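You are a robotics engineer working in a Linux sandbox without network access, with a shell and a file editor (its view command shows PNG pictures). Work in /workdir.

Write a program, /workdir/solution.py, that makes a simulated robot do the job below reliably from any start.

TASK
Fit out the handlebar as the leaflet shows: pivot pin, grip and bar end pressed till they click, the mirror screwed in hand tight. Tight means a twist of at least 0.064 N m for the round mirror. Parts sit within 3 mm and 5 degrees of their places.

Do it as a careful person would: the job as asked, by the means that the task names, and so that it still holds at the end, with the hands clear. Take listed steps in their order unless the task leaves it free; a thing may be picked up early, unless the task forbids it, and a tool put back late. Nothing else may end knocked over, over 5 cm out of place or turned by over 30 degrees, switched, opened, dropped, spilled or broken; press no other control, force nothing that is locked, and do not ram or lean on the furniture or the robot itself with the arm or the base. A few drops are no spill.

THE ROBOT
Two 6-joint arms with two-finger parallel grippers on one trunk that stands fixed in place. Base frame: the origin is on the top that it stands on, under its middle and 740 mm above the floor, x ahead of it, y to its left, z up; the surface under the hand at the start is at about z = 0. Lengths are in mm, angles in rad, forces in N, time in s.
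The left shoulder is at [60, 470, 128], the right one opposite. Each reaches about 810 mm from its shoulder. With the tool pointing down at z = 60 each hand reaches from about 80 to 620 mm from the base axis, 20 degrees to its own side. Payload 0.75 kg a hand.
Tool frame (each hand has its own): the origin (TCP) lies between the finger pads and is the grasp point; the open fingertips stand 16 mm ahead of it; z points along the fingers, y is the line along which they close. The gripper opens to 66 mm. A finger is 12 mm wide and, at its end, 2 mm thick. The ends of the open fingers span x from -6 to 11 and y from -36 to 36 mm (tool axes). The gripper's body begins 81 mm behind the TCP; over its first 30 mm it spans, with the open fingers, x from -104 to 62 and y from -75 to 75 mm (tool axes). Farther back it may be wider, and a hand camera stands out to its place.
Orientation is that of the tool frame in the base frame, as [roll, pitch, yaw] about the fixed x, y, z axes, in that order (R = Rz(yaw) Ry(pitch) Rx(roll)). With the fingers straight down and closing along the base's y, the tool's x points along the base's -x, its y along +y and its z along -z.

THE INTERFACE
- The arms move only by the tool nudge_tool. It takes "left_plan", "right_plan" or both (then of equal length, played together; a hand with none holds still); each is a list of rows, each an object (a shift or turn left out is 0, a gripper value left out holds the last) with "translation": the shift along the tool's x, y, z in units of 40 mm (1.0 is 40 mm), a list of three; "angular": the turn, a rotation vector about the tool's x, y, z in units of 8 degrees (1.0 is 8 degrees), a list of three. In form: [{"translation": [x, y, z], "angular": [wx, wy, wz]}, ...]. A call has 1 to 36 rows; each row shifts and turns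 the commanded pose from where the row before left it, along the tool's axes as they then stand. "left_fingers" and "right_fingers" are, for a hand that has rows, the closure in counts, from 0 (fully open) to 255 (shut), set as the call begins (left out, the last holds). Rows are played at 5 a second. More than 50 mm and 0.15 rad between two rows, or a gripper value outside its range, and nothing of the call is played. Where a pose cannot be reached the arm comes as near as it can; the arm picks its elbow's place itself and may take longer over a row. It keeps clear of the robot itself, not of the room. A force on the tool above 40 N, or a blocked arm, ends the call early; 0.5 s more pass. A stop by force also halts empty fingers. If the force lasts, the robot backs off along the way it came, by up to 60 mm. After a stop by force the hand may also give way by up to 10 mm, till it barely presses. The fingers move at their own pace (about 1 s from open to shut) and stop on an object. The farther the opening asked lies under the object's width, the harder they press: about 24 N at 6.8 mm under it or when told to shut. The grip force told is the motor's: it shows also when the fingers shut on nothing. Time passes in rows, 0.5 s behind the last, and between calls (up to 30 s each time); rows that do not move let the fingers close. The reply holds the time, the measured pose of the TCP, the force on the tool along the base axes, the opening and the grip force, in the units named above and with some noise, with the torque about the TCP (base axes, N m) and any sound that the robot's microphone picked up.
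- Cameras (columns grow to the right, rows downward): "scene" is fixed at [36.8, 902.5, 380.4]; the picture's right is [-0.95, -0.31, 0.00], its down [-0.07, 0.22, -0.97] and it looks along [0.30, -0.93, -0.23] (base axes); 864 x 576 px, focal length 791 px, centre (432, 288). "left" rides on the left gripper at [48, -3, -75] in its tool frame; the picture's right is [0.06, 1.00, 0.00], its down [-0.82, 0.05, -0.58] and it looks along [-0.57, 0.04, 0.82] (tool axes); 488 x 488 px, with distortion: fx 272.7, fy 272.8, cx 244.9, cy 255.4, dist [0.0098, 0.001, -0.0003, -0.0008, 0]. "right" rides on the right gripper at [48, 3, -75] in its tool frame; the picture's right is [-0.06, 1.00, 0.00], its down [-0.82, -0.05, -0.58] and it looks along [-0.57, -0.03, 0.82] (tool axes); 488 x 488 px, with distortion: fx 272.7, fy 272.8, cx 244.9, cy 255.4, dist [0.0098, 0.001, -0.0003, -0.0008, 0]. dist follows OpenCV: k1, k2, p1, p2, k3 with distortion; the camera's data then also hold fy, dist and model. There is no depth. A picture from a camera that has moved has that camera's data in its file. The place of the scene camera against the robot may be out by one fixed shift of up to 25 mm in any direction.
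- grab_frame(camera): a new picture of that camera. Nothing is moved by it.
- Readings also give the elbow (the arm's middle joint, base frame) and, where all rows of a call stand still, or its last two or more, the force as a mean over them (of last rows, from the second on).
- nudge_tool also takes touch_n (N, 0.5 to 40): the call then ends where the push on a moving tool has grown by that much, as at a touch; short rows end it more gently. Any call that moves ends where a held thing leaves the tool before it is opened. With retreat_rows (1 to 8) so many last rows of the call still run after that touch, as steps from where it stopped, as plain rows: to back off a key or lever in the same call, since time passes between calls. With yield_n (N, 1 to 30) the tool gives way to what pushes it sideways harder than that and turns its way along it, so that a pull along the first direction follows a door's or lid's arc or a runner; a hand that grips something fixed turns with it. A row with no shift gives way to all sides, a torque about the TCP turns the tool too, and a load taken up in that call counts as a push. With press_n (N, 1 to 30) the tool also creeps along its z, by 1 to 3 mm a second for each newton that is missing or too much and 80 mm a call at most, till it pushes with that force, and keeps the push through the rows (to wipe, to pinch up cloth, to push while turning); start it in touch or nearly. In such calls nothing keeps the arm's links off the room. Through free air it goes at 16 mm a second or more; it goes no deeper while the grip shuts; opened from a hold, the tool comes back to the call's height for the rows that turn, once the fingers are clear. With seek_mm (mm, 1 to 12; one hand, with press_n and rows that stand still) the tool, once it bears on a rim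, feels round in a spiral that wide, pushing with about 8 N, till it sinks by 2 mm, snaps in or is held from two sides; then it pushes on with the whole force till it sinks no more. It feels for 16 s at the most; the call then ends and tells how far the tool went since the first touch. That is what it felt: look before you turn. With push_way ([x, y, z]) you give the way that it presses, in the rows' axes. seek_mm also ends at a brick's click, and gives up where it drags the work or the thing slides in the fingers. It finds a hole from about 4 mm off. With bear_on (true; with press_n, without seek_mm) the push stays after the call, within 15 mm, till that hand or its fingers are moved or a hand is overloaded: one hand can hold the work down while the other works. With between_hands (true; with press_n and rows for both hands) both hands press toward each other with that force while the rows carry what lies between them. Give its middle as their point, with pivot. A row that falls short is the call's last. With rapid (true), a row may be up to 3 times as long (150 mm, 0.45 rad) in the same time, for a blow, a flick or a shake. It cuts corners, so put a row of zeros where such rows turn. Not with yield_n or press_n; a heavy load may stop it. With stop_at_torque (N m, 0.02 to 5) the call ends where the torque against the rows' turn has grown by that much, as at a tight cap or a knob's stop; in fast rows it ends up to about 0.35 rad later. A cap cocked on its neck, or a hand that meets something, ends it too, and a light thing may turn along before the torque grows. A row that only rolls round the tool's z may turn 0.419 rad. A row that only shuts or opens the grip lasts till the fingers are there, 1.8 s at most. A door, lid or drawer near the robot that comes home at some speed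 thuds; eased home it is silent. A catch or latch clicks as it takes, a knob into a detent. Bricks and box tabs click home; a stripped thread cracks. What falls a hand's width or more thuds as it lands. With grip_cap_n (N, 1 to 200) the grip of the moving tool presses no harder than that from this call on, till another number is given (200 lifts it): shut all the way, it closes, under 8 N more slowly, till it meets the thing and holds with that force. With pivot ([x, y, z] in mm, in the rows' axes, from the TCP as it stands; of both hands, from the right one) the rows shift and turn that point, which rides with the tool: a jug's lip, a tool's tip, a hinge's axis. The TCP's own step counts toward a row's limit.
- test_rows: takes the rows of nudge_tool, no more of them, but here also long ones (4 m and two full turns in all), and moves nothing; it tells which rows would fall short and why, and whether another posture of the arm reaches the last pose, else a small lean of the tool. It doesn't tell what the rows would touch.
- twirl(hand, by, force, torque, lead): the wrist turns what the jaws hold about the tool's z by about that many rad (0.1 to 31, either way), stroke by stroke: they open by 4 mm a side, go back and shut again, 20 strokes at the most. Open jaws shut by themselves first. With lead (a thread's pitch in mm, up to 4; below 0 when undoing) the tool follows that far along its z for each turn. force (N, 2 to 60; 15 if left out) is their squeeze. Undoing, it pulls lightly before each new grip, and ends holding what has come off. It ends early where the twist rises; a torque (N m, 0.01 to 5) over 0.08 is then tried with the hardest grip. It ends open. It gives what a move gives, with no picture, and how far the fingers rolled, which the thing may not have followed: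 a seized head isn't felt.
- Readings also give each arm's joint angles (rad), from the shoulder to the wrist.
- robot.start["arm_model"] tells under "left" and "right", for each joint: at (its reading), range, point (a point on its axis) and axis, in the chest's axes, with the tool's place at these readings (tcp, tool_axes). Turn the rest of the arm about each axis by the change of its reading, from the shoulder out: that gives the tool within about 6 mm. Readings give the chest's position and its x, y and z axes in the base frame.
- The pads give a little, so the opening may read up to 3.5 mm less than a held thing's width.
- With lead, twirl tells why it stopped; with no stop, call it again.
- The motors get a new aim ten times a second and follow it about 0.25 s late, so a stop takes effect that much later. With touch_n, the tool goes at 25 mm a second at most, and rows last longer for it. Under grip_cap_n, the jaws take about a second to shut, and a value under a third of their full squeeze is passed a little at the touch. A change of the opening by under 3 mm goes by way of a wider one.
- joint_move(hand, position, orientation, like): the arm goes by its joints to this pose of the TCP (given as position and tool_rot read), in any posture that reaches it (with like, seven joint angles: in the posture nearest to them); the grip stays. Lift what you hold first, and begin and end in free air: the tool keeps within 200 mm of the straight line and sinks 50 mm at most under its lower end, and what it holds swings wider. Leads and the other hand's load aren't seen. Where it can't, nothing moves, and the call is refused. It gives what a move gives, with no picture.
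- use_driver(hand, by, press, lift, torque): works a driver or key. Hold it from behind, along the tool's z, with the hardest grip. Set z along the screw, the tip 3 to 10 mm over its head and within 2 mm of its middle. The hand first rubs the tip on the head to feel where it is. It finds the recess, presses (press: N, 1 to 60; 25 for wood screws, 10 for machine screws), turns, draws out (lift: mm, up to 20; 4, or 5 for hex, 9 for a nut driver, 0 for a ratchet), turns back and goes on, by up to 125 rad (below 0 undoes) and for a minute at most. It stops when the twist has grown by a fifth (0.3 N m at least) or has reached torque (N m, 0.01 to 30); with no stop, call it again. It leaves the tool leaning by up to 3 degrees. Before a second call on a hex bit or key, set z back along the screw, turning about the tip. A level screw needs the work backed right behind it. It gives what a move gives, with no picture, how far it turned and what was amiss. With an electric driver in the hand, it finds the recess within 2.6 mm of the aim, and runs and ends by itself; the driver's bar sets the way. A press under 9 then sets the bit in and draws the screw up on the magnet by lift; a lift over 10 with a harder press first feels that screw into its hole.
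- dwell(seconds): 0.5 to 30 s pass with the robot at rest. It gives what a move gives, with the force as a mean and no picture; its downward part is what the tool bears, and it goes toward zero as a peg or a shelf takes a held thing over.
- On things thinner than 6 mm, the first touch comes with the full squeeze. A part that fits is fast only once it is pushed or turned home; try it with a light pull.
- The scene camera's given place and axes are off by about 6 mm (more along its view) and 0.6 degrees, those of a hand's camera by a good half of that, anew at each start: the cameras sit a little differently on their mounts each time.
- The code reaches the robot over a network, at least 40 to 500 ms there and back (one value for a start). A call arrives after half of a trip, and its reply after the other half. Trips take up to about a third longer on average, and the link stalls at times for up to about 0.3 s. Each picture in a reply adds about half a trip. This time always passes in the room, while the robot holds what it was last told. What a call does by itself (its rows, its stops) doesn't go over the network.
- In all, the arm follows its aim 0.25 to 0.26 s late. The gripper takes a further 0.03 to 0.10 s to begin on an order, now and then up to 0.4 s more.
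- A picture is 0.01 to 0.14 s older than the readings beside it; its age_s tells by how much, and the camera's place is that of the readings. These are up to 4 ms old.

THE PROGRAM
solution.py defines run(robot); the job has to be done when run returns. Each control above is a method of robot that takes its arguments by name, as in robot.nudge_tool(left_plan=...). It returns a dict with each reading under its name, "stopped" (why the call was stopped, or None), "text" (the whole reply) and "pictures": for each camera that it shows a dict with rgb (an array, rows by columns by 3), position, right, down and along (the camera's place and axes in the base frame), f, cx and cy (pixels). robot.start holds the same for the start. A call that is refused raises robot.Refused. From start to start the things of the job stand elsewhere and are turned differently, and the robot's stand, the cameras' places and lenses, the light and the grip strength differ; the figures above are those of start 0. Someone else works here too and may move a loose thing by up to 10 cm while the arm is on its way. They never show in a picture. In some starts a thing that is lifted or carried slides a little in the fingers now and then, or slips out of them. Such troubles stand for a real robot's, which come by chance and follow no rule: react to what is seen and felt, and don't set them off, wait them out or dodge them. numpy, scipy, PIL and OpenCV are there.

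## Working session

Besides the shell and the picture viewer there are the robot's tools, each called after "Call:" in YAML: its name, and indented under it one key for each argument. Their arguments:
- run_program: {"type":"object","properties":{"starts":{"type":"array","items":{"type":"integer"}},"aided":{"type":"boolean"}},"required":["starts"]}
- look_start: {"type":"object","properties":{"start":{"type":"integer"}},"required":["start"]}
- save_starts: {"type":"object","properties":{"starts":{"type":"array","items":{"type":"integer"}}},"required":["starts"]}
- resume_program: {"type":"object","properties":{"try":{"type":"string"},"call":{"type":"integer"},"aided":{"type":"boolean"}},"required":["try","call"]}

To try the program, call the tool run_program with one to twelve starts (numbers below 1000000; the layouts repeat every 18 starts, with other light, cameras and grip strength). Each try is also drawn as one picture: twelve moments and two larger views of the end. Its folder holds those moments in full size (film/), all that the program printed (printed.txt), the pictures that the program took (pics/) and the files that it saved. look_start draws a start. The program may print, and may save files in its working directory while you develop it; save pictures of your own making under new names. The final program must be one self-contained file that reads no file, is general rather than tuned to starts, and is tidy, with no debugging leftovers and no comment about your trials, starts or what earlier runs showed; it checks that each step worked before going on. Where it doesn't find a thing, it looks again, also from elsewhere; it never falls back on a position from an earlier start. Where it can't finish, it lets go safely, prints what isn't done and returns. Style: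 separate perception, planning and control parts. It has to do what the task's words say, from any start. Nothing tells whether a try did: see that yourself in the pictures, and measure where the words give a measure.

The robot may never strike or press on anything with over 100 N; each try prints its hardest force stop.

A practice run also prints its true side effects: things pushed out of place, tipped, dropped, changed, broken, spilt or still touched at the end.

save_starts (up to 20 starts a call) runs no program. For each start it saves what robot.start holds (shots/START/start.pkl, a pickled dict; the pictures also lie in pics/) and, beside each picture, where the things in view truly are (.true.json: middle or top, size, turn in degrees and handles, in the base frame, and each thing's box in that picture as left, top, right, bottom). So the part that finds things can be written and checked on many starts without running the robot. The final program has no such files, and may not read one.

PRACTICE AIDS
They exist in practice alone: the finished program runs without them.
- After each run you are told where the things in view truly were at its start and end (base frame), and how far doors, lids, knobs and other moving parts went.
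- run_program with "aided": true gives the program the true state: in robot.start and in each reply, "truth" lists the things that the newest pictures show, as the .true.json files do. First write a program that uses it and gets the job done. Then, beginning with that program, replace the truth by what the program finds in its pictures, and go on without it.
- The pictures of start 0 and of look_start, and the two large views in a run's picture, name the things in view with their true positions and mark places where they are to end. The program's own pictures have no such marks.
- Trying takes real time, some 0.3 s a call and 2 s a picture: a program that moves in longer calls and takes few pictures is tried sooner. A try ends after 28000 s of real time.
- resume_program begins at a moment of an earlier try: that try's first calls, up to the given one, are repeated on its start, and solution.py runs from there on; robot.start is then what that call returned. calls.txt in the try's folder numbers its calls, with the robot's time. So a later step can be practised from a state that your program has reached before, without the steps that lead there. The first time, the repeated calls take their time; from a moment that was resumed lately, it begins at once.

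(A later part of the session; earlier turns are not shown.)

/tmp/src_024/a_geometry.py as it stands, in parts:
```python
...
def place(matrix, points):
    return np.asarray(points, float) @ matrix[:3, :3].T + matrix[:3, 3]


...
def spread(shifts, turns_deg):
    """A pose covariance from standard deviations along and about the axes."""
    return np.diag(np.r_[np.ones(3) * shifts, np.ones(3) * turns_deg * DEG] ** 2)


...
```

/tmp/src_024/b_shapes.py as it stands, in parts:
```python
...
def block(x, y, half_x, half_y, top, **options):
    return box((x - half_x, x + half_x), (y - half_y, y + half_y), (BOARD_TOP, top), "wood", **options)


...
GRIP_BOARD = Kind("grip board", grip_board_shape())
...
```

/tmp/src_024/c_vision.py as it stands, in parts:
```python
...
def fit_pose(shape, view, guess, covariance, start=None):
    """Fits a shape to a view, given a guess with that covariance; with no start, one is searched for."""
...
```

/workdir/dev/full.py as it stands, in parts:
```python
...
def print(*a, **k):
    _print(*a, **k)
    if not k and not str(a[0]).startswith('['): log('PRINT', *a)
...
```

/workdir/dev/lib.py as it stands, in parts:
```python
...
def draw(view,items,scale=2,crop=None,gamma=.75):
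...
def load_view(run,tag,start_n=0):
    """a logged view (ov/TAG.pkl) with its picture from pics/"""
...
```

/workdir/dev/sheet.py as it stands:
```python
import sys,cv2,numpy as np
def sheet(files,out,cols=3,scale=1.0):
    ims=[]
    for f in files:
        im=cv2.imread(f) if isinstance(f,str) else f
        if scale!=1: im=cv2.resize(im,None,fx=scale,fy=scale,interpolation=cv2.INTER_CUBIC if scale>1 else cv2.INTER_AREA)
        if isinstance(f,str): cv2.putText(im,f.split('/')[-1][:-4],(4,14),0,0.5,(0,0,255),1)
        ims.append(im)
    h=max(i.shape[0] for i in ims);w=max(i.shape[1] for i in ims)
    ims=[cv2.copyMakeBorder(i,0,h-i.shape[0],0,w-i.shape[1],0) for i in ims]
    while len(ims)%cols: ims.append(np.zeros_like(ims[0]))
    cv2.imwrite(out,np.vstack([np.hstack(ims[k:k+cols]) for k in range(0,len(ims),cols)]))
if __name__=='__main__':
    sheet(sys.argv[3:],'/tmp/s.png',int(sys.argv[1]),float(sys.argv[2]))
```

```bash
cd /workdir; awk '/STEP turn the stub/{p=1} /STEP fit the brake/{exit} p' runs/024_start2/log.txt | grep -v "see .*\(stub\|board\)" | grep -v "call \|settle" | cut -c1-150 | head -110
```

```text
[72 247s] STEP turn the stub to the arms True sim 143 s cpu 31 s
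[72 247s] checkpoint 3
[72 247s] > locate left brake lever
[75 256s]   see 075_l brake lever OK sup 0.73 n 204 like 0.86  moved [-0.5  0.6  1.6] [ 1.4  0.  -0.1]
[75 256s] > take left brake lever
[75 256s] > hover left brake lever
[78 268s]   see 078_l brake lever OK sup 0.71 n 207 like 0.81  moved [ 0.4 -0.5 -0.9] [-0.9 -0.2 -0.2]
[86 282s] > present left brake lever
[87 290s] > post_observer left brake lever
[91 308s]   see 091_r brake lever OK sup 0.79 n 85 like 0.56  moved [ 0.5 -0.7 -1.6] [ 0.8 -0.6  0.5]
[91 308s]   see 091_l brake lever OK sup 0.67 n 164 like 0.82  moved [-1.   0.4  0.2] [-0.3 -0.4  0.1]
[91 308s]   see 091_r brake lever OK sup 0.78 n 88 like 0.56 S moved [ 0.9 -1.6 -1.2] [ 0.7 -0.4  1.2]
[91 309s]   see 091_l brake lever OK sup 0.67 n 163 like 0.82  moved [-1.4  1.3 -0.3] [-0.1 -0.5 -0.6]
[91 309s]   see 091_r brake lever OK sup 0.76 n 89 like 0.58 S moved [ 2.4 -4.6  0.2] [-0.4 -0.2  3.5]
[91 310s]   see 091_l brake lever OK sup 0.64 n 159 like 0.89  moved [-4.1  4.1 -2.9] [ 0.6 -0.6 -2.4]
[91 310s] watched True brake lever d 42.9 aside [1.4 0.  1.6] ang [ 1.3 -1.5  0.8] F [2. 1. 0.] w 8.6
[91 310s] > enter left brake lever
[91 310s] > line_up left brake lever
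[95 318s]   see 095_r brake lever OK sup 0.79 n 62 like 0.52  moved [-0.3 -0.  -0.3] [ 0.2 -0.1  0. ]
[95 318s]   see 095_l brake lever OK sup 0.61 n 164 like 0.84  moved [-0.   0.1  0.1] [0.1 0.3 0. ]
[95 318s]   see 095_r brake lever OK sup 0.79 n 61 like 0.51 S moved [-1.5  0.4 -0.8] [ 1.2  0.2 -0.2]
[95 318s]   see 095_l brake lever OK sup 0.62 n 167 like 0.86  moved [-0.3 -0.5 -0.2] [-0.4  0.5  0.4]
[95 318s]   see 095_r brake lever OK sup 0.78 n 61 like 0.50 S moved [-1.6  1.2 -1.2] [ 1.6  0.1 -0.8]
[95 318s]   see 095_l brake lever OK sup 0.62 n 164 like 0.83  moved [-0.2 -1.5 -0. ] [-0.2  0.6  1.1]
[95 318s] watched True brake lever d 29.0 aside [-1.4  0.  -2.8] ang [0.2 0.4 0.1] F [ 3.  3. -1.] w 8.6
[99 326s]   see 099_r brake lever OK sup 0.76 n 64 like 0.50  moved [-0.  -0.1 -0.3] [ 0.1 -0.2  0. ]
[99 326s]   see 099_l brake lever OK sup 0.59 n 163 like 0.83  moved [-0.2  0.1  0.2] [ 0.   0.1 -0.1]
[99 327s]   see 099_r brake lever OK sup 0.79 n 60 like 0.49 S moved [-1.4 -0.2 -0.7] [ 1.2 -0.   0.3]
[99 327s]   see 099_l brake lever OK sup 0.62 n 172 like 0.82  moved [-0.2 -0.1 -0.3] [-0.1  0.5  0.1]
[99 327s]   see 099_r brake lever OK sup 0.79 n 60 like 0.51 S moved [-1.7  1.  -1.2] [ 1.5 -0.  -0.6]
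[99 328s]   see 099_l brake lever OK sup 0.62 n 170 like 0.84  moved [ 0.2 -1.3  0.3] [-0.7  0.5  0.9]
[99 328s] watched True brake lever d 29.8 aside [-1.4  0.  -2.7] ang [0.2 0.2 0. ] F [-1. -1. -2.] w 8.6
[102 334s]   see 102_r brake lever OK sup 0.81 n 64 like 0.52  moved [-0.2 -0.  -0. ] [ 0.  -0.1  0. ]
[102 335s]   see 102_l brake lever OK sup 0.60 n 164 like 0.84  moved [-0.2  0.   0. ] [ 0.   0.1 -0. ]
[102 335s]   see 102_r brake lever OK sup 0.82 n 65 like 0.52 S moved [-0.5 -0.6  0.1] [-0.4 -0.3  0.5]
[102 335s]   see 102_l brake lever OK sup 0.62 n 162 like 0.81  moved [-0.5  0.3 -0.6] [ 1.1  0.6 -0.1]
[102 335s]   see 102_r brake lever OK sup 0.83 n 65 like 0.52 S moved [-0.2 -1.1  0.3] [-0.5 -0.3  0.8]
[102 335s]   see 102_l brake lever OK sup 0.64 n 165 like 0.85  moved [-0.8  0.9 -0.6] [ 0.6  0.5 -0.6]
[102 335s] watched True brake lever d 29.7 aside [-1.5  0.  -2.5] ang [0.3 0.1 0.1] F [-0. -0. -1.] w 8.6
[103 339s] adv to 15.9 f 2 brake lever d 20.4 aside [-1.8  0.  -0.8] ang [ 0.7 -0.3 -0.3] F [ 4.  6. -3.] w 8.7
[103 339s] wiggle brake lever
[104 346s] wiggled brake lever d 21.1 aside [-0.2  0.  -1.8] ang [ 0.1 -0.  -0.7] F [ 1.  2. -5.] w 8.7
[105 348s] adv to 14.9 f 2 brake lever d 20.3 aside [-2.   0.  -0.1] ang [ 0.5 -0.3 -0.7] F [11. 11. -1.] w 8.7
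[108 353s]   see 108_r brake lever OK sup 0.53 n 65 like 0.48  moved [-0.7  0.2  3.9] [-0.   2.9 -0.2]
[108 353s]   see 108_l brake lever OK sup 0.56 n 162 like 0.81  moved [-0.1  1.4 -0.9] [-1.5 -0.9 -1.2]
[108 353s]   see 108_r brake lever OK sup 0.69 n 52 like 0.60 S moved [-0.7  3.  -2.7] [-18.5  -9.2  -3. ]
[108 353s]   see 108_l brake lever OK sup 0.73 n 155 like 0.78  moved [ 0.3 -1.6 -0.2] [3.6 1.5 1.2]
[108 353s] watched True brake lever d 22.1 aside [-3.   0.   0.7] ang [-14.4  -7.8  -2.6] F [10. 11. -1.] w 8.8
[109 360s] adv to 25.9 f 0 brake lever d 25.6 aside [ 0.3  0.  -2.7] ang [ 0.   0.  -0.2] F [-11.  -4.  -2.] w 8.7
[109 360s] > line_up left brake lever
[114 367s]   see 114_r brake lever OK sup 0.53 n 57 like 0.65  moved [ 0.7 -0.  -1. ] [ 0.7 -0.3 -0. ]
[114 367s]   see 114_l brake lever OK sup 0.64 n 147 like 0.67  moved [ 0.4 -1.3  0.3] [-0.6 -0.2  1. ]
[114 367s]   see 114_r brake lever OK sup 0.53 n 58 like 0.72 S moved [-3.2  3.2 -2.2] [-3.6 -1.7 -2.2]
[114 367s]   see 114_l brake lever OK sup 0.76 n 146 like 0.87  moved [ 3.3 -5.2  1.2] [4.9 4.2 4.3]
[114 367s]   see 114_r brake lever OK sup 0.63 n 51 like 0.70 S moved [-2.8  0.6  0.4] [-26.7 -10.6  -1.3]
[114 368s]   see 114_l brake lever NO sup 0.44 n 149 like 0.48 S moved [0. 0. 0.] [0. 0. 0.]
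[114 368s] watched True brake lever d 21.2 aside [ 0.9  0.  -1.1] ang [1.4 2.4 2.5] F [7. 2. 1.] w 8.7
[122 383s]   see 122_r brake lever NO sup 0.49 n 62 like 0.65  moved [0. 0. 0.] [0. 0. 0.]
[122 383s]   see 122_l brake lever OK sup 0.78 n 151 like 0.88  moved [ 0.1 -0.  -1. ] [ 1.2 -0.5  0.1]
[122 384s]   see 122_r brake lever OK sup 0.80 n 56 like 0.54 S moved [ 2.   1.2 -3. ] [14.9  2.   0.2]
[122 384s]   see 122_l brake lever OK sup 0.76 n 162 like 0.85  moved [-1.2 -0.1 -0.3] [-0.  -0.8 -0.1]
[122 384s] watched True brake lever d 24.6 aside [ 3.4  0.  -4.9] ang [14.9  1.3 -0.1] F [-7. -2. -2.] w 8.7
[126 394s]   see 126_r brake lever OK sup 0.81 n 63 like 0.52  moved [ 0.  -0.  -0.8] [ 1.3 -0.2  0. ]
[126 394s]   see 126_l brake lever OK sup 0.74 n 164 like 0.78  moved [-0.   0.1  0.1] [ 0.1  0.1 -0. ]
[126 394s] watched True brake lever d 29.7 aside [ 1.1  0.  -3.2] ang [1.4 0.4 0. ] F [ 1.  0. -1.] w 8.7
[127 397s] adv to 15.9 f 2 brake lever d 20.0 aside [ 0.1  0.  -0.2] ang [ 0.7 -0.1 -0.3] F [12. 11. -1.] w 8.7
[127 397s] wiggle brake lever
[128 405s] wiggled brake lever d 19.8 aside [ 0.5  0.  -0.7] ang [ 0.3 -0.1 -0.7] F [12.  9. -1.] w 8.7
[129 407s] adv to 14.9 f 2 brake lever d 19.5 aside [0.  0.  0.1] ang [ 0.4 -0.1 -0.7] F [12. 11.  0.] w 8.7
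[132 413s]   see 132_r brake lever OK sup 0.78 n 56 like 0.50  moved [ 1.2 -0.1 -1.8] [ 1.9 -0.5  0.2]
[132 414s]   see 132_l brake lever OK sup 0.77 n 160 like 0.85  moved [-1.1  2.1 -0.7] [-0.9 -1.2 -1.8]
[132 414s] watched True brake lever d 21.7 aside [ 0.2  0.  -2.5] ang [ 1.6 -1.8 -2.4] F [12. 10. -1.] w 8.7
[133 417s] adv to 25.9 f 0 brake lever d 25.5 aside [-0.   0.  -3.4] ang [-0.3  0.1 -0.1] F [-11.  -6.  -3.] w 8.7
[133 417s] > line_up left brake lever
[138 425s]   see 138_r brake lever OK sup 0.77 n 60 like 0.53  moved [ 0.1 -0.3 -1.4] [ 1.2 -0.2  0.1]
[138 425s]   see 138_l brake lever OK sup 0.73 n 156 like 0.85  moved [ 0.  -1.   0.7] [0.3 0.4 0.7]
[138 425s] watched True brake lever d 23.6 aside [ 0.4  0.  -1.6] ang [1.  0.4 1. ] F [-5. -2. -2.] w 8.7
[139 428s] adv to 15.9 f 2 brake lever d 21.1 aside [-0.3  0.  -1.7] ang [ 0.9 -0.5 -0.3] F [13. 11. -1.] w 8.7
[139 428s] wiggle brake lever
[140 436s] wiggled brake lever d 20.8 aside [0.6 0.  1.1] ang [ 0.1  0.  -0.8] F [-1.  2. -5.] w 8.7
[141 438s] adv to 14.9 f 2 brake lever d 20.2 aside [-0.3  0.   1. ] ang [ 0.8 -0.5 -0.6] F [15. 13.  1.] w 8.7
[144 443s]   see 144_r brake lever OK sup 0.77 n 59 like 0.49  moved [ 0.6 -0.2 -2.1] [ 2.2 -0.4  0.2]
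[144 444s]   see 144_l brake lever OK sup 0.72 n 158 like 0.89  moved [-1.3  1.2 -0.9] [-0.1 -0.7 -0.9]
[144 444s] watched True brake lever d 21.4 aside [-1.   0.  -1.9] ang [ 2.9 -1.7 -1.4] F [14. 11.  0.] w 8.8
[145 447s] adv to 25.9 f 0 brake lever d 25.7 aside [ 0.7  0.  -3. ] ang [-0.1  0.2  0.1] F [-8. -5. -2.] w 8.7
[145 447s] > line_up left brake lever
[149 453s]   see 149_r brake lever OK sup 0.83 n 73 like 0.48  moved [ 0.3 -0.4 -1.9] [ 1.6 -0.6  0.1]
[149 453s]   see 149_l brake lever OK sup 0.71 n 152 like 0.88  moved [ 0.3 -1.1  0.5] [0.1 0.3 0.7]
[149 453s] watched True brake lever d 27.9 aside [ 0.7  0.  -0.9] ang [ 1.7 -0.4  1. ] F [ 3.  2. -0.] w 8.7
[157 467s]   see 157_r brake lever OK sup 0.82 n 66 like 0.48  moved [ 0.1 -0.  -0.5] [ 0.8  0.1 -0. ]
[157 467s]   see 157_l brake lever OK sup 0.68 n 153 like 0.90  moved [-0.  -0.4  0.3] [0.  0.2 0.3]
[157 467s] watched True brake lever d 23.4 aside [-0.4  0.  -0.3] ang [0.7 0.2 0.3] F [8. 5. 0.] w 8.7
[164 479s]   see 164_r brake lever OK sup 0.79 n 75 like 0.44  moved [ 0.3  0.1 -0.1] [ 0.6  0.  -0. ]
[164 479s]   see 164_l brake lever OK sup 0.70 n 151 like 0.92  moved [-0.1 -0.2  0.1] [0.1 0.1 0.1]
[164 479s] watched True brake lever d 23.5 aside [-0.7  0.   2. ] ang [1.4 0.3 0. ] F [-7. -3. -2.] w 8.7
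[165 481s] adv to 15.9 f 2 brake lever d 13.1 aside [-0.6  0.  -1.7] ang [ 0.1  0.1 -0.5] F [13.  8.  1.] w 8.7
[168 485s]   see 168_r brake lever OK sup 0.78 n 49 like 0.49  moved [-0.8  0.3  1. ] [ 0.5  0.9 -0.2]
[168 485s]   see 168_l brake lever OK sup 0.72 n 152 like 0.86  moved [ 0.8 -0.2 -0.3] [ 0.7 -0.4  0.4]
[168 485s] watched True brake lever d 12.2 aside [-0.7  0.  -1. ] ang [ 1.3  0.4 -0.3] F [13.  7. -0.] w 8.7
[168 485s] > drive left brake lever
[169 487s] adv to 5.2 f 2 brake lever d 1.9 aside [ 1.7  0.  -1. ] ang [ 0.2 -0.  -0.5] F [14.  7.  1.] w 8.7
[170 489s] adv to -0.5 f 2 brake lever d -1.0 aside [ 0.5  0.  -1.4] ang [ 0.3 -0.3 -0.6] F [14.  8.  1.] w 8.7
[173 494s]   see 173_r brake lever OK sup 0.85 n 38 like 0.58  moved [-0.1  0.4  1.2] [-0.   0.6 -0.2]
[173 494s]   see 173_l brake lever OK sup 0.65 n 139 like 0.85  moved [ 0.4  0.2 -0.8] [ 1.3 -0.6  0. ]
[173 494s]   see 173_r brake lever OK sup 0.86 n 38 like 0.58 S moved [-0.5  1.1  0.7] [ 0.3  0.4 -0.7]
[173 494s]   see 173_l brake lever OK sup 0.64 n 141 like 0.81  moved [ 0.8 -0.5 -0.5] [ 1.6 -0.4  0.5]
[173 494s]   see 173_r brake lever OK sup 0.86 n 37 like 0.57 S moved [-1.3  3.6 -0.6] [ 0.2 -0.5 -2.5]
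[173 495s]   see 173_l brake lever OK sup 0.65 n 160 like 0.56 S moved [-0.4  0.5 -0.8] [ 5.9  1.9 -0.2]
[173 495s] watched True brake lever d -0.1 aside [ 0.5  0.  -1.5] ang [ 1.6 -0.2 -0.8] F [13.  8. -0.] w 8.7
[173 495s] > let_go left brake lever
```

```bash
cd /workdir; awk '/^\[173 .*let_go/{p=1} /STEP fit the pivot/{exit} p' runs/024_start2/log.txt | grep -v "see .*\(stub\|board\)" | grep -v "call \|settle" | cut -c1-150 | head -60; echo; sed -n '/^\[79[0-9] /,/^\[830 /p' runs/024_start4/log.txt | grep -v "see .*\(stub\|board\)" | grep -v "call \|settle" | cut -c1-150
```

```text
[173 495s] > let_go left brake lever
[175 499s] > draw_back left
[180 507s]   see 180_r brake lever OK sup 0.72 n 47 like 0.64  moved [-0.9  0.3  0.9] [-0.3  1.3 -0.8]
[180 507s]   see 180_l brake lever OK sup 0.69 n 176 like 0.88  moved [ 1.1 -0.4 -0.8] [1.8 0.3 0.8]
[180 507s] PRINT fit the brake lever: the brake lever is not home
[180 507s] > recover
[181 510s] > locate left brake lever
[185 526s]   see 185_l brake lever OK sup 0.80 n 129 like 0.89  moved [ 1.5 -0.5 -0.3] [-0.9  0.3 -0.2]
[185 526s] > take left brake lever
[185 526s] > hover left brake lever
[188 531s]   see 188_l brake lever OK sup 0.77 n 185 like 0.93  moved [-0.3  0.8  1.1] [-0.9  0.4 -0.2]
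[195 542s] > drive left brake lever
[196 545s] adv to -0.5 f 2 brake lever d -0.1 aside [ 0.6  0.  -0.5] ang [ 0.2  0.1 -0.4] F [13.  7. -1.] w 8.7
[199 551s]   see 199_r brake lever OK sup 0.85 n 40 like 0.54  moved [-1.4 -0.   0.2] [ 0.3 -0.7  0.1]
[199 551s]   see 199_l brake lever OK sup 0.68 n 175 like 0.87  moved [ 0.4 -0.7  0.1] [2.2 0.8 0.7]
[199 552s]   see 199_r brake lever OK sup 0.84 n 38 like 0.55 S moved [0.4 0.1 0.9] [ 0.3 -0.3 -0. ]
[199 552s]   see 199_l brake lever OK sup 0.69 n 190 like 0.86  moved [-0.2  0.2 -0.6] [2.8 0.9 0.4]
[199 552s] watched True brake lever d -0.9 aside [-0.7  0.  -0.5] ang [2.5 0.1 0.4] F [12.  6. -1.] w 8.7
[199 552s] > let_go left brake lever
[201 556s] > draw_back left
[206 563s]   see 206_r brake lever OK sup 0.83 n 46 like 0.62  moved [-0.2 -0.2 -0.4] [-0.8  1.4 -0.8]
[206 563s]   see 206_l brake lever OK sup 0.71 n 156 like 0.93  moved [0.2 0.7 0.2] [-2.6 -0.1  0.5]
[206 563s] STEP fit the brake lever True sim 341 s cpu 60 s
[206 563s]   TRUE brake lever [ 0.4 50.2 83. ] yaw 0.0 tilt 2 stub [243.0, -16.0, 57.0] -85.0
[206 563s] checkpoint 4
[206 563s] > locate left pivot pin
[209 575s]   see 209_l pivot pin OK sup 0.65 n 41 like 0.08  moved [ 0.  -0.4 -0.5] [0.1 0.2 0. ]
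[209 575s]   see 209_l pivot pin OK sup 0.67 n 42 like 0.11 S moved [-0.2 -0.4 -0.3] [0.1 1.7 0.1]
[209 575s] > take left pivot pin
[209 575s] > hover left pivot pin
[212 581s]   see 212_l pivot pin OK sup 0.71 n 43 like 0.62  moved [-0.1  0.2 -0.4] [-0.1 -0.3  0. ]
[223 598s] > present left pivot pin
[224 608s] > post_observer left pivot pin
[228 620s]   see 228_r pivot pin OK sup 0.85 n 36 like 0.73  moved [-0.1  0.1  1.1] [ 0.8 -0.3  0. ]
[228 620s]   see 228_l pivot pin OK sup 0.79 n 44 like 0.49  moved [-0.2 -0.1 -0.1] [-0.5  0.5 -0.1]
[228 620s] watched True pivot pin d 42.8 aside [ 1.6 -1.   0. ] ang [ 0.3 -0.1  0. ] F [ 3.  1. -0.] w 11.6
[228 620s] > enter left pivot pin
[228 620s] > line_up left pivot pin
[232 630s]   see 232_r pivot pin OK sup 0.71 n 34 like 0.80  moved [0.  0.  0.1] [ 0.1 -0.1  0. ]
[232 630s]   see 232_l pivot pin OK sup 0.79 n 43 like 0.52  moved [ 0.1  0.  -0. ] [ 0.  -0.2 -0. ]
[232 630s] watched True pivot pin d 30.6 aside [ 2.  -1.1  0. ] ang [-0.4 -0.   0. ] F [-0.  1. -0.] w 11.6
[240 646s]   see 240_r pivot pin OK sup 0.71 n 32 like 0.81  moved [-0.1  0.   0.3] [0.1 0.1 0. ]
[240 646s]   see 240_l pivot pin OK sup 0.74 n 43 like 0.44  moved [ 0.1  0.  -0.1] [ 0.  -0.1 -0.1]
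[240 646s] watched True pivot pin d 27.0 aside [-0.6 -0.4  0. ] ang [0.5 0.4 0. ] F [-5. -2. -2.] w 11.6
[241 650s] adv to 17.1 f 2 pivot pin d 15.0 aside [0.5 0.1 0. ] ang [-0.   0.5  0. ] F [1. 1. 4.] w 11.6
[244 655s]   see 244_r pivot pin OK sup 0.76 n 23 like 0.76  moved [-0.3 -0.1 -0.2] [-0.1  0.1  0. ]
[244 655s]   see 244_l pivot pin OK sup 0.77 n 36 like 0.57  moved [ 0.1  0.  -0. ] [-0.   0.2 -0.1]
[244 655s] watched True pivot pin d 14.3 aside [0.  0.2 0. ] ang [0.3 0.6 0. ] F [1. 1. 5.] w 11.6
[244 655s] > drive left pivot pin
[245 658s] adv to 7.3 f 2 pivot pin d 7.2 aside [-0.1  0.   0. ] ang [0.2 0.3 0. ] F [7. 3. 5.] w 11.6
[246 661s] adv to 0.2 f 2 pivot pin d 2.4 aside [0.1 0.1 0. ] ang [0.2 0.  0. ] F [-1.  0.  8.] w 11.6
[247 662s] REPLY nudge_tool ['heard: snap']
[247 662s] adv to -0.5 f 2 pivot pin d 1.0 aside [0.2 0.1 0. ] ang [0.2 0.1 0. ] F [-0. -0.  9.] w 11.6
[250 668s]   see 250_l pivot pin OK sup 0.89 n 29 like 0.99  moved [0.1 0.1 0.2] [ 0.4  0.8 -0.1]
[250 668s] watched True pivot pin d 0.7 aside [0.4 0.4 0. ] ang [ 1.1 -0.3  0. ] F [-1.  0.  9.] w 11.6
[250 668s] > let_go left pivot pin
[252 673s] > draw_back left
[257 681s]   see 257_r pivot pin OK sup 0.82 n 23 like 0.82  moved [ 0.1  0.3 -1. ] [-0.3  0.6  0. ]
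[257 681s]   see 257_l pivot pin OK sup 0.94 n 31 like 0.99  moved [-0.8 -0.4 -0.2] [ 0.  -0.4  0. ]

[794 2989s]   see 794_r mirror OK sup 0.81 n 145 like 0.86  moved [-0.6 -0.7 -0.5] [-0.3  0.3  0.1]
[794 2989s]   see 794_l mirror OK sup 0.67 n 156 like 0.77  moved [-0.5  0.4  0.1] [ 0.3  0.3 -0.4]
[794 2989s]   see 794_r mirror OK sup 0.83 n 146 like 0.86 S moved [ 0.3 -1.1 -0.8] [-0.5 -0.2  0.3]
[794 2989s]   see 794_l mirror OK sup 0.65 n 156 like 0.77  moved [-1.3  0.8  0.7] [ 0.5  0.7 -0.7]
[794 2989s]   see 794_r mirror OK sup 0.83 n 146 like 0.86 S moved [ 0.3 -1.1 -0.8] [-0.5 -0.2  0.3]
[794 2990s]   see 794_l mirror OK sup 0.65 n 156 like 0.77  moved [-1.4  0.8  0.8] [ 0.5  0.8 -0.7]
[794 2990s] watched True mirror d 17.9 aside [1.6 0.3 0. ] ang [ 0.2 -0.2  0. ] F [ 1.  1. -2.] w 19.2
[799 3003s]   see 799_r mirror OK sup 0.83 n 151 like 0.86  moved [ 0.4 -0.2 -0.3] [ 0.1 -0.2 -0.2]
[799 3003s]   see 799_l mirror OK sup 0.64 n 156 like 0.75  moved [-0.1  0.1  0.2] [ 0.   0.1 -0.1]
[799 3003s]   see 799_r mirror OK sup 0.82 n 149 like 0.86 S moved [ 1.3 -0.3 -0.5] [-0.1 -1.4 -0.8]
[799 3004s]   see 799_l mirror OK sup 0.68 n 154 like 0.82  moved [-0.4  0.   0.5] [0.1 0.4 0.2]
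[799 3004s] watched True mirror d 11.4 aside [-0.  -0.2  0. ] ang [0.5 0.5 0. ] F [-1. -0. -1.] w 19.2
[800 3011s] adv to 5.0 f 2 mirror d 5.4 aside [0.2 0.6 0. ] ang [0.2 0.2 0. ] F [-2. -1.  6.] w 19.4
[803 3022s]   see 803_r mirror OK sup 0.82 n 146 like 0.79  moved [ 0.4  0.4 -0.3] [ 0.3 -0.4 -0.5]
[803 3022s]   see 803_l mirror OK sup 0.63 n 157 like 0.77  moved [ 0.1 -0.1  0.2] [-0.   0.4  0.5]
[803 3022s]   see 803_r mirror OK sup 0.82 n 147 like 0.80 S moved [ 0.6  0.4 -0.3] [ 0.2 -0.8 -0.8]
[803 3022s]   see 803_l mirror OK sup 0.67 n 154 like 0.83  moved [-0.1 -0.1  0.1] [-0.1 -0.2  0.2]
[803 3022s]   see 803_r mirror OK sup 0.83 n 147 like 0.80 S moved [ 0.5  0.4 -0.3] [ 0.2 -0.9 -0.8]
[803 3023s]   see 803_l mirror OK sup 0.67 n 154 like 0.83  moved [-0.1 -0.1  0.1] [-0.1 -0.1  0.2]
[803 3023s] watched True mirror d 5.1 aside [-0.4  0.2  0. ] ang [-0.   0.1  0. ] F [-3. -0.  6.] w 19.2
[803 3023s] > screw_in left
[804 3032s] turned [4.02 3.  ] True tz [-0.15  0.08  0.21] mirror d 5.0 aside [-0.7  0.5  0. ] ang [-0.1  0.2  0. ] F [-5. -7.  2.] w 19.2
[804 3032s] > let_go left mirror
[806 3036s] > draw_back left
[811 3043s]   see 811_r mirror OK sup 0.70 n 236 like 0.72 S moved [ 0.3  1.  -0.1] [0.  1.1 0.2]
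[811 3043s]   see 811_l mirror OK sup 0.73 n 144 like 0.59  moved [-1.2 -0.6  0.3] [ 0.1 -0.3  0.5]
[811 3043s] PRINT fit the mirror: the mirror is not home
[811 3043s] > recover
[812 3046s] > locate left mirror
[816 3062s]   see 816_l mirror OK sup 0.78 n 106 like 0.76  moved [-0.2 -0.1 -0.1] [-0.3 -0.4 -0.4]
[816 3062s] > take left mirror
[816 3062s] > hover left mirror
[820 3072s]   see 820_l mirror OK sup 0.71 n 97 like 0.85  moved [-0.1  0.2 -0.4] [ 0.2 -0.   0.3]
[827 3084s] > screw_in left
[829 3094s] turned [1.4 3. ] False tz [-0.31 -0.4   0.01] mirror d 4.5 aside [-0.4  1.1  0. ] ang [0.  0.3 0. ] F [-10.  -7.  -0.] w 19.2
[829 3094s] > regrip_mirror left
[829 3094s] > let_go left mirror
```

```bash
cd /workdir; for s in 4 6 13 14; do echo == $s; grep -E "turned|mirror (OK|NO).*S* moved" runs/024_start$s/log.txt | grep turned | cut -d' ' -f1,4- | cut -c1-140 | tail -16; done; for d in runs/024*; do echo $d $(grep -c regrip_mirror $d/log.txt) $(grep turned $d/log.txt | tail -1 | cut -d' ' -f4- | cut -c1-130); done
```

```text
== 4
[804 [4.02 3.  ] True tz [-0.15  0.08  0.21] mirror d 5.0 aside [-0.7  0.5  0. ] ang [-0.1  0.2  0. ] F [-5. -7.  2.] w 19.2
[829 [1.4 3. ] False tz [-0.31 -0.4   0.01] mirror d 4.5 aside [-0.4  1.1  0. ] ang [0.  0.3 0. ] F [-10.  -7.  -0.] w 19.2
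[841 [3.15 0.  ] False tz [-0.27 -0.02  0.06] mirror d 3.3 aside [-0.5  1.1  0. ] ang [0.2 0.2 0. ] F [ 5.  5. -6.] w 19.6
[853 [3.15 0.  ] False tz [0.   0.05 0.04] mirror d 2.7 aside [-0.8  0.5  0. ] ang [-0.1  0.3  0. ] F [-6. -3.  1.] w 19.6
[865 [3.16 0.  ] False tz [-0.22  0.03  0.03] mirror d 2.0 aside [-1.   1.2  0. ] ang [0.1 0.2 0. ] F [ 3.  3. -2.] w 19.6
[877 [3.15 0.  ] False tz [-0.09  0.07  0.05] mirror d 1.0 aside [-0.4  1.1  0. ] ang [0.1 0.1 0. ] F [ 0.  0. -9.] w 19.6
[896 [3.15 0.  ] False tz [-0.2  -0.26  0.06] mirror d 0.6 aside [-0.2  1.1  0. ] ang [0.1 0.1 0. ] F [ 2.  2. -5.] w 19.6
[915 [3.16 0.  ] False tz [0.03 0.07 0.02] mirror d 0.0 aside [-0.4  0.9  0. ] ang [0.2 0.1 0. ] F [ -3.  -2. -10.] w 19.6
[934 [3.15 0.  ] False tz [0.01 0.2  0.02] mirror d -0.8 aside [-0.4  1.1  0. ] ang [0.  0.1 0. ] F [6. 7. 0.] w 19.6
[946 [3.15 0.  ] True tz [-0.12  0.02  0.35] mirror d -1.5 aside [0.1 0.2 0. ] ang [-0.1 -0.1  0. ] F [ 5.  2. -3.] w 19.8
== 6
[438 [5.5 3. ] False tz [-0.34 -0.35  0.04] mirror d 4.2 aside [-1.2  0.9  0. ] ang [0.1 0.4 0. ] F [-10.  -4.  -3.] w 19.5
[450 [3.15 0.  ] False tz [ 0.15 -0.03  0.04] mirror d 3.8 aside [-1.6  0.9  0. ] ang [0.1 0.4 0. ] F [-5. -2. -0.] w 19.5
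[462 [3.14 0.  ] False tz [-0.23 -0.06 -0.01] mirror d 3.5 aside [-0.7  1.9  0. ] ang [0.3 0.2 0. ] F [ 2.  4. -2.] w 19.5
[474 [3.15 0.  ] False tz [-0.25 -0.2   0.05] mirror d 3.1 aside [-2.2  0.6  0. ] ang [0.1 0.6 0. ] F [-11.  -4.  -2.] w 19.5
[486 [3.15 0.  ] False tz [0.29 0.2  0.02] mirror d 2.6 aside [-0.5  1.5  0. ] ang [0.2 0.2 0. ] F [10.  5.  1.] w 19.8
[498 [3.15 0.  ] False tz [-0.23 -0.13  0.04] mirror d 1.9 aside [-1.7  0.5  0. ] ang [-0.   0.6  0. ] F [-12.  -6.  -1.] w 19.8
[510 [3.15 0.  ] False tz [-0.14  0.01 -0.02] mirror d 1.1 aside [-1.   1.2  0. ] ang [0.1 0.3 0. ] F [ 5.  3. -4.] w 19.5
[521 [3.15 0.  ] True tz [0.19 0.07 0.44] mirror d 0.3 aside [-0.8 -0.2  0. ] ang [-0.1  0.6  0. ] F [10.  4. -1.] w 19.8
== 13
[515 [5.53 3.  ] False tz [ 0.02 -0.16  0.03] mirror d 3.3 aside [-0.2 -0.7  0. ] ang [-0.2  0.1  0. ] F [ 7.  0. -2.] w 19.4
[527 [3.16 0.  ] False tz [0.19 0.09 0.05] mirror d 3.2 aside [-0.7  0.4  0. ] ang [0.  0.1 0. ] F [-6. -3.  0.] w 19.8
[539 [3.13 0.  ] False tz [-0.02  0.21  0.01] mirror d 3.2 aside [0.2 0.5 0. ] ang [-0.1 -0.   0. ] F [10.  5. -1.] w 19.8
[551 [3.15 0.  ] False tz [0.3  0.04 0.04] mirror d 2.0 aside [-0.4  0.2  0. ] ang [-0.1  0.1  0. ] F [-1. -1.  3.] w 19.8
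[563 [3.13 0.  ] False tz [0.01 0.09 0.01] mirror d 1.7 aside [0.9 0.9 0. ] ang [ 0.1 -0.2  0. ] F [11.  6. -1.] w 19.8
[575 [3.15 0.  ] False tz [0.02 0.11 0.02] mirror d 1.2 aside [0.  0.4 0. ] ang [ 0.  -0.1  0. ] F [ 1. -0. -3.] w 19.8
[594 [3.13 0.  ] False tz [-0.09  0.18  0.01] mirror d 0.7 aside [0.2 0.6 0. ] ang [-0.1 -0.   0. ] F [8. 3. 0.] w 19.8
[605 [3.15 0.  ] True tz [-0.18 -0.16  0.41] mirror d 0.2 aside [-0.1 -0.5  0. ] ang [-0.2 -0.1  0. ] F [ -1.  -1. -10.] w 20.5
== 14
[491 [5.51 3.  ] False tz [ 0.01 -0.07  0.01] mirror d 4.1 aside [-0.3  0.   0. ] ang [0.1 0.1 0. ] F [-7. -3. -2.] w 19.5
[503 [3.14 0.  ] False tz [-0.12 -0.02  0.01] mirror d 3.1 aside [-0.1  0.4  0. ] ang [-0.   0.1  0. ] F [-5. -3.  0.] w 19.5
[515 [3.14 0.  ] False tz [-0.09  0.19  0.01] mirror d 2.7 aside [-0.9  0.7  0. ] ang [-0.   0.3  0. ] F [-3.  1. -1.] w 19.5
[527 [3.15 0.  ] False tz [-0.29 -0.2   0.04] mirror d 2.0 aside [-0.6  0.2  0. ] ang [-0.1  0.2  0. ] F [-7. -4. -1.] w 19.5
[539 [3.14 0.  ] False tz [-0.06 -0.19  0.03] mirror d 1.5 aside [-0.7  1.1  0. ] ang [0.2 0.2 0. ] F [9. 5. 1.] w 19.5
[558 [3.15 0.  ] False tz [-0.03 -0.06  0.05] mirror d 0.5 aside [-1.1  0.5  0. ] ang [-0.1  0.5  0. ] F [-8. -4.  0.] w 19.5
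[577 [3.14 0.  ] False tz [ 0.08 -0.11  0.06] mirror d -0.0 aside [-0.6  1.   0. ] ang [0.1 0.1 0. ] F [ 8.  6. -6.] w 19.5
[588 [3.15 0.  ] True tz [0.14 0.13 0.48] mirror d -0.6 aside [-1.2 -0.2  0. ] ang [-0.1  0.2  0. ] F [12.  4.  2.] w 19.8
runs/024_start11 7 [3.16 0. ] True tz [-0.11 -0.04 0.41] mirror d 0.1 aside [0.2 0.5 0. ] ang [ 0.1 -0.1 0. ] F [ 8. 1. -1.] w 19.8
runs/024_start12 0
runs/024_start13 7 [3.15 0. ] True tz [-0.18 -0.16 0.41] mirror d 0.2 aside [-0.1 -0.5 0. ] ang [-0.2 -0.1 0. ] F [ -1. -1. -10.] w 20.5
runs/024_start14 7 [3.15 0. ] True tz [0.14 0.13 0.48] mirror d -0.6 aside [-1.2 -0.2 0. ] ang [-0.1 0.2 0. ] F [12. 4. 2.] w 19.8
runs/024_start15 7 [3.15 0. ] True tz [-0.2 -0.14 0.47] mirror d 0.3 aside [-1. -0.5 0. ] ang [-0.2 0.3 0. ] F [ 2. 0. -9.] w 19.8
runs/024_start16 7 [3.15 0. ] True tz [-0.03 -0.05 0.42] mirror d 0.3 aside [-0.2 -0.5 0. ] ang [-0.1 -0. 0. ] F [10. 1. 1.] w 20.2
runs/024_start17 7 [3.15 0. ] True tz [ 0.2 -0.02 0.42] mirror d -0.2 aside [-0.9 0.2 0. ] ang [-0.3 0.4 0. ] F [ 8. 3. -0.] w 19.9
runs/024_start2 7 [3.15 0. ] True tz [-0.09 -0.03 0.4 ] mirror d 0.2 aside [-0.7 0.5 0. ] ang [0.2 0.3 0. ] F [ 5. 2. -5.] w 19.8
runs/024_start4 8 [3.15 0. ] True tz [-0.12 0.02 0.35] mirror d -1.5 aside [0.1 0.2 0. ] ang [-0.1 -0.1 0. ] F [ 5. 2. -3.] w 19.8
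runs/024_start6 7 [3.15 0. ] True tz [0.19 0.07 0.44] mirror d 0.3 aside [-0.8 -0.2 0. ] ang [-0.1 0.6 0. ] F [10. 4. -1.] w 19.8
runs/024_start8 7 [3.17 0. ] True tz [-0.23 -0.03 0.35] mirror d 0.6 aside [-0.3 0.6 0. ] ang [0.3 0. 0. ] F [ -4. 0. -13.] w 19.8
runs/024_start9 7 [3.15 0. ] True tz [0.29 0.18 0.39] mirror d -0.1 aside [-0.9 -0.4 0. ] ang [-0.3 0.2 0. ] F [ 1. -1. 8.] w 19.6
```

```bash
cd /workdir; cat > /tmp/z12.py <<'E'
exec(open('/workdir/dev/lib.py').read())
ims=[]
blocks=[block(x,y,4,h,22) for x,y,h in [(-35, -20, 15), (35, -20, 15), (-35, 65, 18), (35, 65, 18), (22, -95, 11), (56, -95, 15)]]+[block(-60,-95,7,15,21)]
for tag in ('185_r','188_r','196_r','206_r'):
    v=load_view('024_start12',tag); B=v.bodies[GRIP_BOARD.name]; ims.append(draw(v,[(blocks,B)],4,(120,place(B,(-60,-95,15)))))
    f=fit_pose([block(-60,-95,6,15,20)],v,B,spread([3,3,.5],.3))
    best=max(((fit_pose([block(-60,-95,a,b,c)],v,B,spread([2,2,.5],.3)).support,a,b,c) for a in (4.5,5.5,6.5) for b in (14,15.5,17,18.5) for c in (18,20,22)))
    print(tag,best)
cv2.imwrite('/tmp/s.png',np.hstack(ims))
E
OMP_NUM_THREADS=1 python /tmp/z12.py
```

```text
185_r (np.float64(0.6698233587149289), 6.5, 15.5, 20)
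188_r (np.float64(0.8543846511181385), 4.5, 15.5, 18)
196_r (np.float64(0.6606737060723772), 4.5, 14, 18)
206_r (np.float64(0.6995229118513966), 6.5, 15.5, 20)
```

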